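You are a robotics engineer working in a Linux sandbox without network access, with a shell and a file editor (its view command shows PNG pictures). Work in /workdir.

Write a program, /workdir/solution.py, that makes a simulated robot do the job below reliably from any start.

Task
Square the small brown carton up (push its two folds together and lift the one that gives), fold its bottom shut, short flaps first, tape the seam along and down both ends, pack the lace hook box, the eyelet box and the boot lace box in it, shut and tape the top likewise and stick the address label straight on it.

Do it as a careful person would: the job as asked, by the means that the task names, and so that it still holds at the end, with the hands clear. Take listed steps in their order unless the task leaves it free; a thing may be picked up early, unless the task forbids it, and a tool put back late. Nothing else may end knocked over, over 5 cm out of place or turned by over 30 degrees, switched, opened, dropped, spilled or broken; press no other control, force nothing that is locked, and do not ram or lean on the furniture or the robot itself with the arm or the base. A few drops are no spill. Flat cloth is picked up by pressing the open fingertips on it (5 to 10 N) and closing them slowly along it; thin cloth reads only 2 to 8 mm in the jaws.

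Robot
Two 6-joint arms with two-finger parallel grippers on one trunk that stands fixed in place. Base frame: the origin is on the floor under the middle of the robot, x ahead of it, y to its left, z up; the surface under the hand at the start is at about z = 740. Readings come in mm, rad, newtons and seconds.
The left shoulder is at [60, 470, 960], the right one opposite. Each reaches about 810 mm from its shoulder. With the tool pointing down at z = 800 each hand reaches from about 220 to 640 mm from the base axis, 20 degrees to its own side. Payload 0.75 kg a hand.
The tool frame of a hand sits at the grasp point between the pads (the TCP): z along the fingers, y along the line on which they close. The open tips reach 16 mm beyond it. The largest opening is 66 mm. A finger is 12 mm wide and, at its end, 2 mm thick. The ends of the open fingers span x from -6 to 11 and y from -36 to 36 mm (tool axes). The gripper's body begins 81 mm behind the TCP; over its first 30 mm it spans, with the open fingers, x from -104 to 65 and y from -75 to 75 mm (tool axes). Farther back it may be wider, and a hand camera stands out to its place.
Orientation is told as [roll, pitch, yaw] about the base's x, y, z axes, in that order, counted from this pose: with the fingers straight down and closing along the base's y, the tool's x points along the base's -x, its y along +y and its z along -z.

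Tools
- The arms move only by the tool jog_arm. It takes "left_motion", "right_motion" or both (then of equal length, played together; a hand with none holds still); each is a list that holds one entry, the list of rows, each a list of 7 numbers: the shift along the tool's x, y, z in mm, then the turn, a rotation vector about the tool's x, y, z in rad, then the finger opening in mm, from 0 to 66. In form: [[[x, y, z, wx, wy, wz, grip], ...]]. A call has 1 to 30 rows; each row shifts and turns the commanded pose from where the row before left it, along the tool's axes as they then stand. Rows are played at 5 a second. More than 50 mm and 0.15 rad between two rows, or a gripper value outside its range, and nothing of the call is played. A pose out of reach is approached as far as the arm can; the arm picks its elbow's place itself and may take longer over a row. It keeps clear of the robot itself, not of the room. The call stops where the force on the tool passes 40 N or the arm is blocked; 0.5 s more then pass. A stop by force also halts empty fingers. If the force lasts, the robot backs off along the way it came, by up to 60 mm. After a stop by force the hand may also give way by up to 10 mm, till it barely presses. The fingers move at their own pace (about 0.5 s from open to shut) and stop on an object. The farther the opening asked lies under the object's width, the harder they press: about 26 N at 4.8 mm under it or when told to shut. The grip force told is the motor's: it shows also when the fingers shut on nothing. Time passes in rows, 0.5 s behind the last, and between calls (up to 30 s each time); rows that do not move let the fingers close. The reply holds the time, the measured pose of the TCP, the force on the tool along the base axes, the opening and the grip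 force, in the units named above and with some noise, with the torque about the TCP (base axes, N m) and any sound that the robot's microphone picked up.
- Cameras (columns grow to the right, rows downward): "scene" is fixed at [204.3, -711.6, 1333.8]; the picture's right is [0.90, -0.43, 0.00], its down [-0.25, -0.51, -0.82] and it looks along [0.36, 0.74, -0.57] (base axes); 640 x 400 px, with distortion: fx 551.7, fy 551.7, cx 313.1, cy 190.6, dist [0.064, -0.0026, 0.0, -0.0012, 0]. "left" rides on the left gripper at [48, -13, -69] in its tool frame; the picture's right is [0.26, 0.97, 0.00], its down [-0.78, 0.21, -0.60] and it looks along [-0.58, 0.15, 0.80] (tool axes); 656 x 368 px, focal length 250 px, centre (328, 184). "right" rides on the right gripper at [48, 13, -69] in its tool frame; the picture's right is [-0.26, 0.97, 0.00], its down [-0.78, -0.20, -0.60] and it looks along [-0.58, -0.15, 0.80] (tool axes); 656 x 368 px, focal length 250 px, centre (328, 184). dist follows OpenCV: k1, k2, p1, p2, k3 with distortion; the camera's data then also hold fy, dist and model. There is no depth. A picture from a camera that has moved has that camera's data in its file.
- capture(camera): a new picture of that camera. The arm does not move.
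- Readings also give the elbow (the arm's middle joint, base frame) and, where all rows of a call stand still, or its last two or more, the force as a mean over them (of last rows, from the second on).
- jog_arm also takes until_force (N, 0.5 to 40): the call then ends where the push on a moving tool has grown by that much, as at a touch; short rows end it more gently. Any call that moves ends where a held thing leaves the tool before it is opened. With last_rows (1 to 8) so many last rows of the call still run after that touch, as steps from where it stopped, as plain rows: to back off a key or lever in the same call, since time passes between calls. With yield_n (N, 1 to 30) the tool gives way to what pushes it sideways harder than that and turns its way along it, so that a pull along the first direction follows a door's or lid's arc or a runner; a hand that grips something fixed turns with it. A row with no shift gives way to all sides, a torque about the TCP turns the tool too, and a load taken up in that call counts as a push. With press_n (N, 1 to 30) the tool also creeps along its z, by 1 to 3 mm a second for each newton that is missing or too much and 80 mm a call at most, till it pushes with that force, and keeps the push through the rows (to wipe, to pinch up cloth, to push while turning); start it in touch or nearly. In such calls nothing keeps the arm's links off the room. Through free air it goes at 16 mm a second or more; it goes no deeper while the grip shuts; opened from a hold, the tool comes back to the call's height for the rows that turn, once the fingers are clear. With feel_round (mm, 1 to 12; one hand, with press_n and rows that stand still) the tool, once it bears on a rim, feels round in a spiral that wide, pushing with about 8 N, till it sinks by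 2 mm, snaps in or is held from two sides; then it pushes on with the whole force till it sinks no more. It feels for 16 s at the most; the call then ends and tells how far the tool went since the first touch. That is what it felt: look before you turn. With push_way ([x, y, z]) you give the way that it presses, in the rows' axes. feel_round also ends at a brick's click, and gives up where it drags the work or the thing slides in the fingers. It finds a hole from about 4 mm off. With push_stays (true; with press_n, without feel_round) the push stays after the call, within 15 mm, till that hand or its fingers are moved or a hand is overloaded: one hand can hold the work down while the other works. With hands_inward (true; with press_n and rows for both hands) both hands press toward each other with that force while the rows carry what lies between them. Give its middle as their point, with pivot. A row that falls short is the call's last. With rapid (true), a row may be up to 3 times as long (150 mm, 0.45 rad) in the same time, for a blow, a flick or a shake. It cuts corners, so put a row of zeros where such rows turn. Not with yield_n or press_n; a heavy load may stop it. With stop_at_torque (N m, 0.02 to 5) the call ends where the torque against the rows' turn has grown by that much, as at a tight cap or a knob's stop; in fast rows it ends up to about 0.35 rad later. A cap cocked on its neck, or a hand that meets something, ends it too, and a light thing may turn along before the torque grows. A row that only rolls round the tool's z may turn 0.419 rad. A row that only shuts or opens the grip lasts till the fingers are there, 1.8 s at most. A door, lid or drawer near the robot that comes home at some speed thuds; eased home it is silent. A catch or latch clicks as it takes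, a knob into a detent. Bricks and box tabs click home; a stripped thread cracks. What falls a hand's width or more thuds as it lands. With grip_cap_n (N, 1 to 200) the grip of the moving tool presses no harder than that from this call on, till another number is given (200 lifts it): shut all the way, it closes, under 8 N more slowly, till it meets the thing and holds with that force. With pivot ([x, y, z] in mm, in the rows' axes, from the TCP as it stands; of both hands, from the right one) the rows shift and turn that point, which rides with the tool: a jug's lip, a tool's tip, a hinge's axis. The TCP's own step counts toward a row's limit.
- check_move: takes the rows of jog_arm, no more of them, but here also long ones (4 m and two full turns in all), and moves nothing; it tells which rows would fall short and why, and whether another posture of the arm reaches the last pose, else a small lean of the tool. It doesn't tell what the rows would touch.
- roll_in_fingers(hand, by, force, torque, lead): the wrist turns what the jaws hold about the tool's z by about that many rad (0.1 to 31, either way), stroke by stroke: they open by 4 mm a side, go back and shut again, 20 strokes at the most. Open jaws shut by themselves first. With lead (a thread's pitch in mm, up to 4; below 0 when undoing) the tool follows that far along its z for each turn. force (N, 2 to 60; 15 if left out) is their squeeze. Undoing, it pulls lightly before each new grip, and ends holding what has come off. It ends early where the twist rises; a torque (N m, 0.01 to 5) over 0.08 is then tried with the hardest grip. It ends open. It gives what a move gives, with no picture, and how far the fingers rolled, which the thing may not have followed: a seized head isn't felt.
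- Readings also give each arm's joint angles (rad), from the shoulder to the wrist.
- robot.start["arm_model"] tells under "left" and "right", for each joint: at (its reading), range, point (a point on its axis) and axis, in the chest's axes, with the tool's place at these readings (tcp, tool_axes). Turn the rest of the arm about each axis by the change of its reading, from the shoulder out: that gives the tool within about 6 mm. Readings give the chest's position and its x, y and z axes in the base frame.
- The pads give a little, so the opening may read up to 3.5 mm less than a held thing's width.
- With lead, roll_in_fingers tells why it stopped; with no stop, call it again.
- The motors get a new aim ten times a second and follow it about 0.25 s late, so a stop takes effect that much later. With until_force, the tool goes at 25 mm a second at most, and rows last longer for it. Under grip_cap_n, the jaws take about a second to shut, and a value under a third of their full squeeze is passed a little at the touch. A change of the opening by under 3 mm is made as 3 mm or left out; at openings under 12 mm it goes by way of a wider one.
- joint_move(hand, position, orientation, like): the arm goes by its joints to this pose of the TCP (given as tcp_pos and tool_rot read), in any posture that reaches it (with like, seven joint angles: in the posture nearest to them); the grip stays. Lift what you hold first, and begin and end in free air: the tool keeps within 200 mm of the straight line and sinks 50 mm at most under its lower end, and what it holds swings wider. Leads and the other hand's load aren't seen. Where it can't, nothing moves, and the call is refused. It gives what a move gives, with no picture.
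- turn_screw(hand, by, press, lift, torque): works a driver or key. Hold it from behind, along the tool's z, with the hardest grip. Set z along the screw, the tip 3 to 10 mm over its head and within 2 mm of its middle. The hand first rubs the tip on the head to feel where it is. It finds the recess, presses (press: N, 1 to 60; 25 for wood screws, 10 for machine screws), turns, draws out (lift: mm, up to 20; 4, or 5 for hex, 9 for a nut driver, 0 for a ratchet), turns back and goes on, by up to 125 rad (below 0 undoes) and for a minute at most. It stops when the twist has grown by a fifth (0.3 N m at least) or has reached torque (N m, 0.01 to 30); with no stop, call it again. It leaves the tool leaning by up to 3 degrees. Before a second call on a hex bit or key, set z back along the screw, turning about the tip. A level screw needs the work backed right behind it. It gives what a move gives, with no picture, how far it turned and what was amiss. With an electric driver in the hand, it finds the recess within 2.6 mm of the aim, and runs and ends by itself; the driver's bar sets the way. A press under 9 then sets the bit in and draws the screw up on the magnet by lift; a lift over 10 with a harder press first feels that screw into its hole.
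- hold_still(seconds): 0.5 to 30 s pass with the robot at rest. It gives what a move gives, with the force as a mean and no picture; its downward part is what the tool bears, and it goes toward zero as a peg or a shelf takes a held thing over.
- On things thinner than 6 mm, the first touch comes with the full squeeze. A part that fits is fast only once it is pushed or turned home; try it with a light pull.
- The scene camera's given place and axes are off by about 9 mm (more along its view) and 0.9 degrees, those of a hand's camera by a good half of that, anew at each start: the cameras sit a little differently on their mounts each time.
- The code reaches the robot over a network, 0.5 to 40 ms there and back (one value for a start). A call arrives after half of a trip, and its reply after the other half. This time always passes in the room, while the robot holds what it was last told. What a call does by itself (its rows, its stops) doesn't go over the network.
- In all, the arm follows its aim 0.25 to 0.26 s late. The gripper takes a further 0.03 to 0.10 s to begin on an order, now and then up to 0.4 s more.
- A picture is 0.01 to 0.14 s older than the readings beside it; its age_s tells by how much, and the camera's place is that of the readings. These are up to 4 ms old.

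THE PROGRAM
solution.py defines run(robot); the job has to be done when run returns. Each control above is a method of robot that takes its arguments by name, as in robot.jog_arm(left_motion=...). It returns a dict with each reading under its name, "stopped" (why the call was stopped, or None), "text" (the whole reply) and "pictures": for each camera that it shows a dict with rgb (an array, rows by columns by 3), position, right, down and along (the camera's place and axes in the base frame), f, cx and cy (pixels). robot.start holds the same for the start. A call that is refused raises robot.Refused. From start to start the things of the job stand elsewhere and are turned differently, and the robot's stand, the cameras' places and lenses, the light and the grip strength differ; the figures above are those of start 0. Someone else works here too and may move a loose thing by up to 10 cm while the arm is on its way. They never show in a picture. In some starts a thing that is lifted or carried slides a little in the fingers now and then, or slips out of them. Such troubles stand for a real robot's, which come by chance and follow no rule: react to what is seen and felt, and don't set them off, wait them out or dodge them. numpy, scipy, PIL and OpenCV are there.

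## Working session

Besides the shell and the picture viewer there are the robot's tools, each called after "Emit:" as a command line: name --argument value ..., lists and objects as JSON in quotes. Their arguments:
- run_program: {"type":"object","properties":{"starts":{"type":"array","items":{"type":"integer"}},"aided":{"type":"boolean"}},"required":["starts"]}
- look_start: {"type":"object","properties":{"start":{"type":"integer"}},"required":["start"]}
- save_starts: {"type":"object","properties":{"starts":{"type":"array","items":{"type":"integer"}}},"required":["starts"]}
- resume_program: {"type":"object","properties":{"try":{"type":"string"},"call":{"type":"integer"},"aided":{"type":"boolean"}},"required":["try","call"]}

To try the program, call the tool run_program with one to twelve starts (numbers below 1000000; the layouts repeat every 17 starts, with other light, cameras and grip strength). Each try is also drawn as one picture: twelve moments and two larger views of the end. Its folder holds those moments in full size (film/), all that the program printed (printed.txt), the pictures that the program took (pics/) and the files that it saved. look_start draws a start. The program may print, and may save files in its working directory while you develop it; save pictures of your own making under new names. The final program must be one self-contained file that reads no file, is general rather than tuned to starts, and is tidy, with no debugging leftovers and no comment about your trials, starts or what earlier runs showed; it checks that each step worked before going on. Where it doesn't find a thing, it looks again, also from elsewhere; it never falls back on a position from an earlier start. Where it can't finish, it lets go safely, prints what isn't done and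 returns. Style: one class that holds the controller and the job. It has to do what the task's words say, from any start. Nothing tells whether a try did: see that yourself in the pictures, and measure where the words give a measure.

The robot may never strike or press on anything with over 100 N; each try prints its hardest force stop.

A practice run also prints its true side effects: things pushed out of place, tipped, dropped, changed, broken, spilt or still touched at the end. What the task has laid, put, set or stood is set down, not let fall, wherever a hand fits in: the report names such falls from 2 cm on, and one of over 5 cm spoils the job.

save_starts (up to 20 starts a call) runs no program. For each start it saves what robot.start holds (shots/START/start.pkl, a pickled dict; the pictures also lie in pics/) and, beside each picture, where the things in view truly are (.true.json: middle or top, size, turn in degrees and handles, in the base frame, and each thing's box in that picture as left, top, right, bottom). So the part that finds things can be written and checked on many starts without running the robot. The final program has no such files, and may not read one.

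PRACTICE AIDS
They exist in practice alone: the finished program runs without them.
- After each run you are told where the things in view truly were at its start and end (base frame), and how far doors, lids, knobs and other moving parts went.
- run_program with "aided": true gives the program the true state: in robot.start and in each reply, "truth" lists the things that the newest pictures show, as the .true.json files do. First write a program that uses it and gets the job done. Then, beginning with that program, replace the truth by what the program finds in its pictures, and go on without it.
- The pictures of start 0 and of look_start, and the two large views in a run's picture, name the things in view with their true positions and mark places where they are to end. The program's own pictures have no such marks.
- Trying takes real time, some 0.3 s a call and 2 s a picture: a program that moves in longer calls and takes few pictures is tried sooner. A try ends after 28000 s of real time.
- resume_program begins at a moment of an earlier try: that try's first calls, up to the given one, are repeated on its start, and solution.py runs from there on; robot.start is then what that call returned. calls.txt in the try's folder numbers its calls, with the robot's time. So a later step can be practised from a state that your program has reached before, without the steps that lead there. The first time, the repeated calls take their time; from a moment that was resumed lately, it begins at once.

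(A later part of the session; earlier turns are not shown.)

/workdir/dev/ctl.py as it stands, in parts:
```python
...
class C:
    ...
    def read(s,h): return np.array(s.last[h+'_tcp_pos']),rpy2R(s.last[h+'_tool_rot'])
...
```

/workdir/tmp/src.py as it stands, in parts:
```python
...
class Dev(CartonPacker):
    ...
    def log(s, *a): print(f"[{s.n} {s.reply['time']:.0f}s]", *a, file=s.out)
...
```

Emit:
resume_program --try "091_start124" --call 341 --aided true

```text
start 124: the program ran to its end; ended at 807 s after 82 calls; force stops 1, the hardest at 40 N; side effects: findings back is still touched; picture: runs/092_start124/film.png
truly, at the start (base frame, mm): small brown carton middle [405.0, -157.0, 742.0], turned -93.0 degrees; lace hook box middle [316.0, 203.0, 766.0], turned -86.0 degrees; small brown carton inside top [361.0, -155.0, 813.0], turned -93.0 degrees; eyelet box middle [321.0, 116.0, 765.0], turned -86.0 degrees; boot lace box middle [327.0, 33.0, 764.0], turned -86.0 degrees; address label middle [461.0, 171.0, 815.0], turned -101.0 degrees; small brown carton left bottom flap middle [325.0, -123.0, 748.0], turned to 0.0 degrees (shut 90.0, open 0.0); small brown carton front bottom flap middle [319.0, -152.0, 742.0], turned to 0.0 degrees (shut 90.0, open 0.0); small brown carton left wall middle [407.0, -127.0, 748.0], turned to 2.0 degrees (shut 90.0, open 0.0); goods board middle [321.0, 118.0, 744.0], turned -86.0 degrees; small brown carton back bottom flap middle [312.0, -292.0, 751.0], turned to 0.0 degrees (shut 90.0, open 0.0); small brown carton back wall middle [398.0, -297.0, 751.0], turned to 178.0 degrees (shut 90.0, open 0.0); small brown carton right bottom flap middle [314.0, -322.0, 744.0], turned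 to -0.0 degrees (shut 90.0, open 0.0); small brown carton left top flap middle [489.0, -131.0, 748.0], turned to 0.0 degrees (shut 90.0, open 0.0); small brown carton front top flap middle [492.0, -162.0, 742.0], turned to 0.0 degrees (shut 90.0, open 0.0); small brown carton right wall middle [396.0, -327.0, 744.0], turned to 2.0 degrees (shut 90.0, open 0.0)
truly, at the end (base frame, mm): small brown carton middle [406.0, -121.0, 844.0], turned -66.0 degrees; lace hook box middle [316.0, 203.0, 766.0], turned -86.0 degrees; small brown carton inside top [476.0, -168.0, 841.0], turned -66.0 degrees; eyelet box middle [321.0, 116.0, 765.0], turned -86.0 degrees; address label middle [461.0, 171.0, 815.0], turned -101.0 degrees; small brown carton front top flap middle [328.0, -156.0, 844.0], turned to 1.5 degrees (shut 90.0, open 0.0); small brown carton back top flap middle [385.0, -286.0, 843.0], turned to 1.5 degrees (shut 90.0, open 0.0); small brown carton back wall middle [465.0, -252.0, 843.0], turned to 92.3 degrees (shut 90.0, open 0.0); small brown carton left top flap middle [358.0, -216.0, 743.0], turned to 1.3 degrees (shut 90.0, open 0.0); small brown carton back bottom flap middle [496.0, -199.0, 845.0], turned to 90.0 degrees (shut 90.0, open 0.0); small brown carton left wall middle [434.0, -183.0, 742.0], turned to 87.7 degrees (shut 90.0, open 0.0); small brown carton left bottom flap middle [476.0, -164.0, 777.0], turned to 91.0 degrees (shut 90.0, open 0.0); small brown carton right top flap middle [362.0, -223.0, 945.0], turned to 0.0 degrees (shut 90.0, open 0.0); small brown carton right wall middle [437.0, -190.0, 945.0], turned to 87.7 degrees (shut 90.0, open 0.0); goods board middle [321.0, 118.0, 744.0], turned -86.0 degrees; red tape gun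 middle [486.0, -566.0, 769.0], turned -12.0 degrees
truly, parts that move: small brown carton left bottom flap turns from 90 (shut) to 0 (open) degrees: 0 at the start, 0 to 153.6 on the way, 91 at the end; small brown carton front bottom flap turns from 90 (shut) to 0 (open) degrees: 0 at the start, 0 to 90.5 on the way, 90.3 at the end; small brown carton left wall turns from 90 (shut) to 0 (open) degrees: 2 at the start, 2 to 135 on the way, 87.7 at the end; small brown carton back bottom flap turns from 90 (shut) to 0 (open) degrees: 0 at the start, -18.6 to 90.5 on the way, 90 at the end; small brown carton back wall turns from 90 (shut) to 0 (open) degrees: 178 at the start, 45 to 178 on the way, 92.3 at the end; small brown carton right bottom flap turns from 90 (shut) to 0 (open) degrees: -0 at the start, -0 to 154.8 on the way, 91 at the end; small brown carton left top flap turns from 90 (shut) to 0 (open) degrees: 0 at the start, 0 to 2.2 on the way, 1.3 at the end; small brown carton front top flap turns from 90 (shut) to 0 (open) degrees: 0 at the start, 0 to 8.4 on the way, 1.5 at the end
Trouble in turn: the move was stopped (stopped in row 5 (left hand): the force on the tool passed its limit at 40 N (the readings are from after the stop); the commanded pose is now the measured one).
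```

```bash
cd /workdir; python3 - <<'EOF'
import re,numpy as np
from numpy import array
last=None
for l in open('runs/092_start124/log.txt'):
    m=re.search(r'L tip\[([^]]*)\] m\[([^]]*)\] F\[([^]]*)\].*R tip\[([^]]*)\] m\[([^]]*)\] F\[([^]]*)\]',l)
    if m: last=[np.array(g.split(),float) for g in m.groups()]
    if 'TROUBLE' in l: print(l[:60], last); break
    if ' CF ' in l:
        d,yaw,tilt=eval(l[l.index('({'):]); f=d['small brown carton']; b=d.get('back wall')
        e={k:v for k,v in d.items() if k in('left wall','right wall')}
        s=''
        if b is not None and e:
            c=(f+b)/2; k=list(e)[0]; u=(e[k]-c)*(1 if k=='right wall' else -1); u/=np.linalg.norm(u); v=(b-f)/np.linalg.norm(b-f); u-=v*(u@v); w=np.cross(u,v)
            s=f'pitch {np.degrees(np.arcsin(u[2])):.0f} vz {np.degrees(np.arcsin(v[2])):.0f} az {np.degrees(np.arctan2(v[1],v[0])):.0f} L in carton {((last[0]-c)@np.c_[u,v,w]).round()} R {((last[3]-c)@np.c_[u,v,w]).round()}'
        print(l[l.index('CF')+3:][:4],s,'Lm',last[1].round(),'F',round(np.linalg.norm(last[2])),'Rm',last[4].round(),round(np.linalg.norm(last[5])))
EOF
```

```text
({'s pitch 1 vz 0 az -56 L in carton [  4. -77. -16.] R [ -2.  69. -16.] Lm [ 0. -1. -1.] F 14 Rm [-1.  1. -0.] 22
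0.11 pitch -19 vz -2 az -62 L in carton [  7. -77. -15.] R [ -1.  68. -15.] Lm [-1. -2.  0.] F 11 Rm [-1.  1. -1.] 21
0.22 pitch -39 vz -2 az -66 L in carton [  8. -77. -14.] R [ -2.  69. -15.] Lm [-2. -2. -2.] F 9 Rm [-1.  2. -0.] 19
0.33 pitch -59 vz -4 az -69 L in carton [ 10. -76. -13.] R [ -2.  69. -15.] Lm [-4. -3.  1.] F 24 Rm [1. 2. 0.] 11
0.44 pitch -78 vz -5 az -71 L in carton [ 10. -77. -10.] R [ -2.  69. -14.] Lm [-4. -2.  0.] F 24 Rm [ 1.  1. -1.] 9
0.55 pitch -79 vz -4 az -72 L in carton [  9. -77.  -8.] R [ -3.  68. -15.] Lm [-3. -2. -3.] F 14 Rm [1. 1. 1.] 9
0.66 pitch -60 vz -4 az -72 L in carton [  8. -77.  -7.] R [ -4.  70. -15.] Lm [-0. -1. -3.] F 15 Rm [1. 1. 1.] 8
0.77 pitch -40 vz -5 az -70 L in carton [  7. -76.  -5.] R [ -4.  70. -16.] Lm [ 1. -0. -1.] F 22 Rm [-0.  0.  1.] 14
0.88 pitch -39 vz -8 az -73 L in carton [  6. -76.  -5.] R [  1.  70. -24.] Lm [3. 1. 1.] F 23 Rm [-1. -0. -1.] 15
[367 728s] TROUBLE turn the move was stopped (stopped in row [array([ 344.1, -137.5,  851. ]), array([0., 0., 0.]), array([ 1., -6., -5.]), array([ 416.7, -266.3,  837.9]), array([0., 0., 0.]), array([10., -1., -4.])]
```

```bash
cd /workdir; python3 - <<'EOF'
import glob,re
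for d in sorted(glob.glob('runs/09[01]_start*')):
    t=open(d+'/log.txt').read()
    if '===== stand' not in t: continue
    t=t.split('===== stand')[1].split('=====')[0]
    c=re.findall(r'choose right \(([^a]*)array\(\[([^,]*),([^,]*),',t)[-1]; room=re.findall(r'room (-?\d+)',t)[-1]
    W=re.findall(r'\.(\w+):\d+ .*TRUE \[([^]]*)\] (\S+) tilt (\d+) W (\S+)(.*)',t); i=[k for k,w in enumerate(W) if int(w[3])>45][0]
    f=re.search(r'fingers:\d+ .* w([\d.]+) g([\d.]+)',t)
    print(d[-3:],c[0],c[1],c[2],'room',room,'from',[round(float(x)) for x in W[i-1][1].split()[:2]],W[i-1][2],'W',W[i-1][4],'->',W[i][4],'tilt',W[i][3],'end',W[-1][4],f and f[2])
EOF
```

```text
101 20, 27, 0.3,   360.  -195. room 22 from [380, -233] -97.0 W 88.2 -> 86.2 tilt 82 end 86.8 32.6
102 0, 12, 0.3,   350.  -185. room 31 from [455, -81] -88.0 W 92.0 -> 89.6 tilt 88 end 89.6 26.6
103 20, 27, 0.3,   350.  -185. room 22 from [362, -149] -84.0 W 90.1 -> 87.9 tilt 83 end 87.3 26.2
104 0, 27, 0.3,   350.  -185. room 20 from [416, -156] -96.0 W 91.5 -> 88.6 tilt 83 end 88.2 32.2
105 0, 27, 0.3,   350.  -185. room 23 from [412, -223] -88.0 W 91.5 -> 90.0 tilt 82 end 90.1 25.9
107 0, 27, 0.3,   350.  -185. room 20 from [411, -147] -92.0 W 88.7 -> 86.6 tilt 83 end 84.7 33.2
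109 0, 27, 0.3,   350.  -185. room 24 from [413, -64] -98.0 W 89.9 -> 87.3 tilt 83 end 87.1 30.4
111 0, 12, 0.3,   350.  -185. room 17 from [421, -204] -114.0 W 90.1 -> 89.4 tilt 88 end 88.5 32.8
113 0, 27, 0.3,   350.  -185. room 26 from [430, -76] -95.0 W 89.5 -> 86.6 tilt 84 end 86.2 24.3
115 20, 27, 0.3,   350.  -185. room 22 from [405, -143] -90.0 W 88.7 -> 84.6 tilt 83 end 83.8 28.0
116 0, 20, 0.3,   350.  -185. room 19 from [426, -162] -109.0 W 87.4 -> 85.5 tilt 88 end 85.6 28.1
117 0, 20, 0.3,   350.  -185. room 12 from [397, -169] -70.0 W 87.8 -> 86.2 tilt 88 end 86.1 21.7
119 0, 12, 0.3,   350.  -185. room 38 from [466, -82] -93.0 W 92.3 -> 89.7 tilt 88 end 89.3 26.5
123 35, 27, 0.3,   350.  -185. room 17 from [370, -176] -97.0 W 90.9 -> 89.4 tilt 82 end 89.5 32.1
124 0, 27, 0.3,   350.  -185. room 21 from [412, -158] -92.0 W 91.6 -> 90.3 tilt 82 end 88.7 30.4
125 0, 27, 0.3,   350.  -185. room 23 from [382, -151] -74.0 W 88.4 -> 85.2 tilt 81 end 85.1 33.4
126 0, 20, 0.3,   350.  -185. room 15 from [426, -66] -96.0 W 91.8 -> 88.8 tilt 88 end 88.6 33.0
127 20, 27, 0.3,   350.  -185. room 22 from [401, -100] -89.0 W 90.3 -> 87.5 tilt 82 end 87.9 21.8
128 0, 12, 0.3,   350.  -185. room 46 from [449, -197] -115.0 W 89.5 -> 88.4 tilt 88 end 88.2 27.9
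129 0, 20, 0.3,   350.  -185. room 13 from [405, -168] -112.0 W 89.8 -> 88.6 tilt 87 end 88.6 25.7
130 0, 27, 0.3,   350.  -185. room 24 from [429, -86] -91.0 W 91.9 -> 88.9 tilt 82 end 88.3 25.1
131 0, 12, 0.3,   350.  -185. room 27 from [446, -207] -91.0 W 92.0 -> 90.0 tilt 88 end 88.8 32.7
132 0, 27, 0.3,   350.  -185. room 16 from [410, -108] -79.0 W 88.1 -> 75.3 tilt 87 end 76.9 29.4
134 0, 27, 0.3,   350.  -185. room 25 from [404, -135] -68.0 W 87.7 -> 83.9 tilt 81 end 82.1 33.1
```

```bash
cd /workdir && echo none > tmp/stop && wc -l src/*.py
```

```text
   326 src/10_head.py
   344 src/20_motion.py
   212 src/30_vision.py
   132 src/40_survey.py
   259 src/50_square.py
   374 src/60_shut.py
   209 src/70_pack.py
    57 src/80_job.py
     4 src/90_run.py
  1917 total
```

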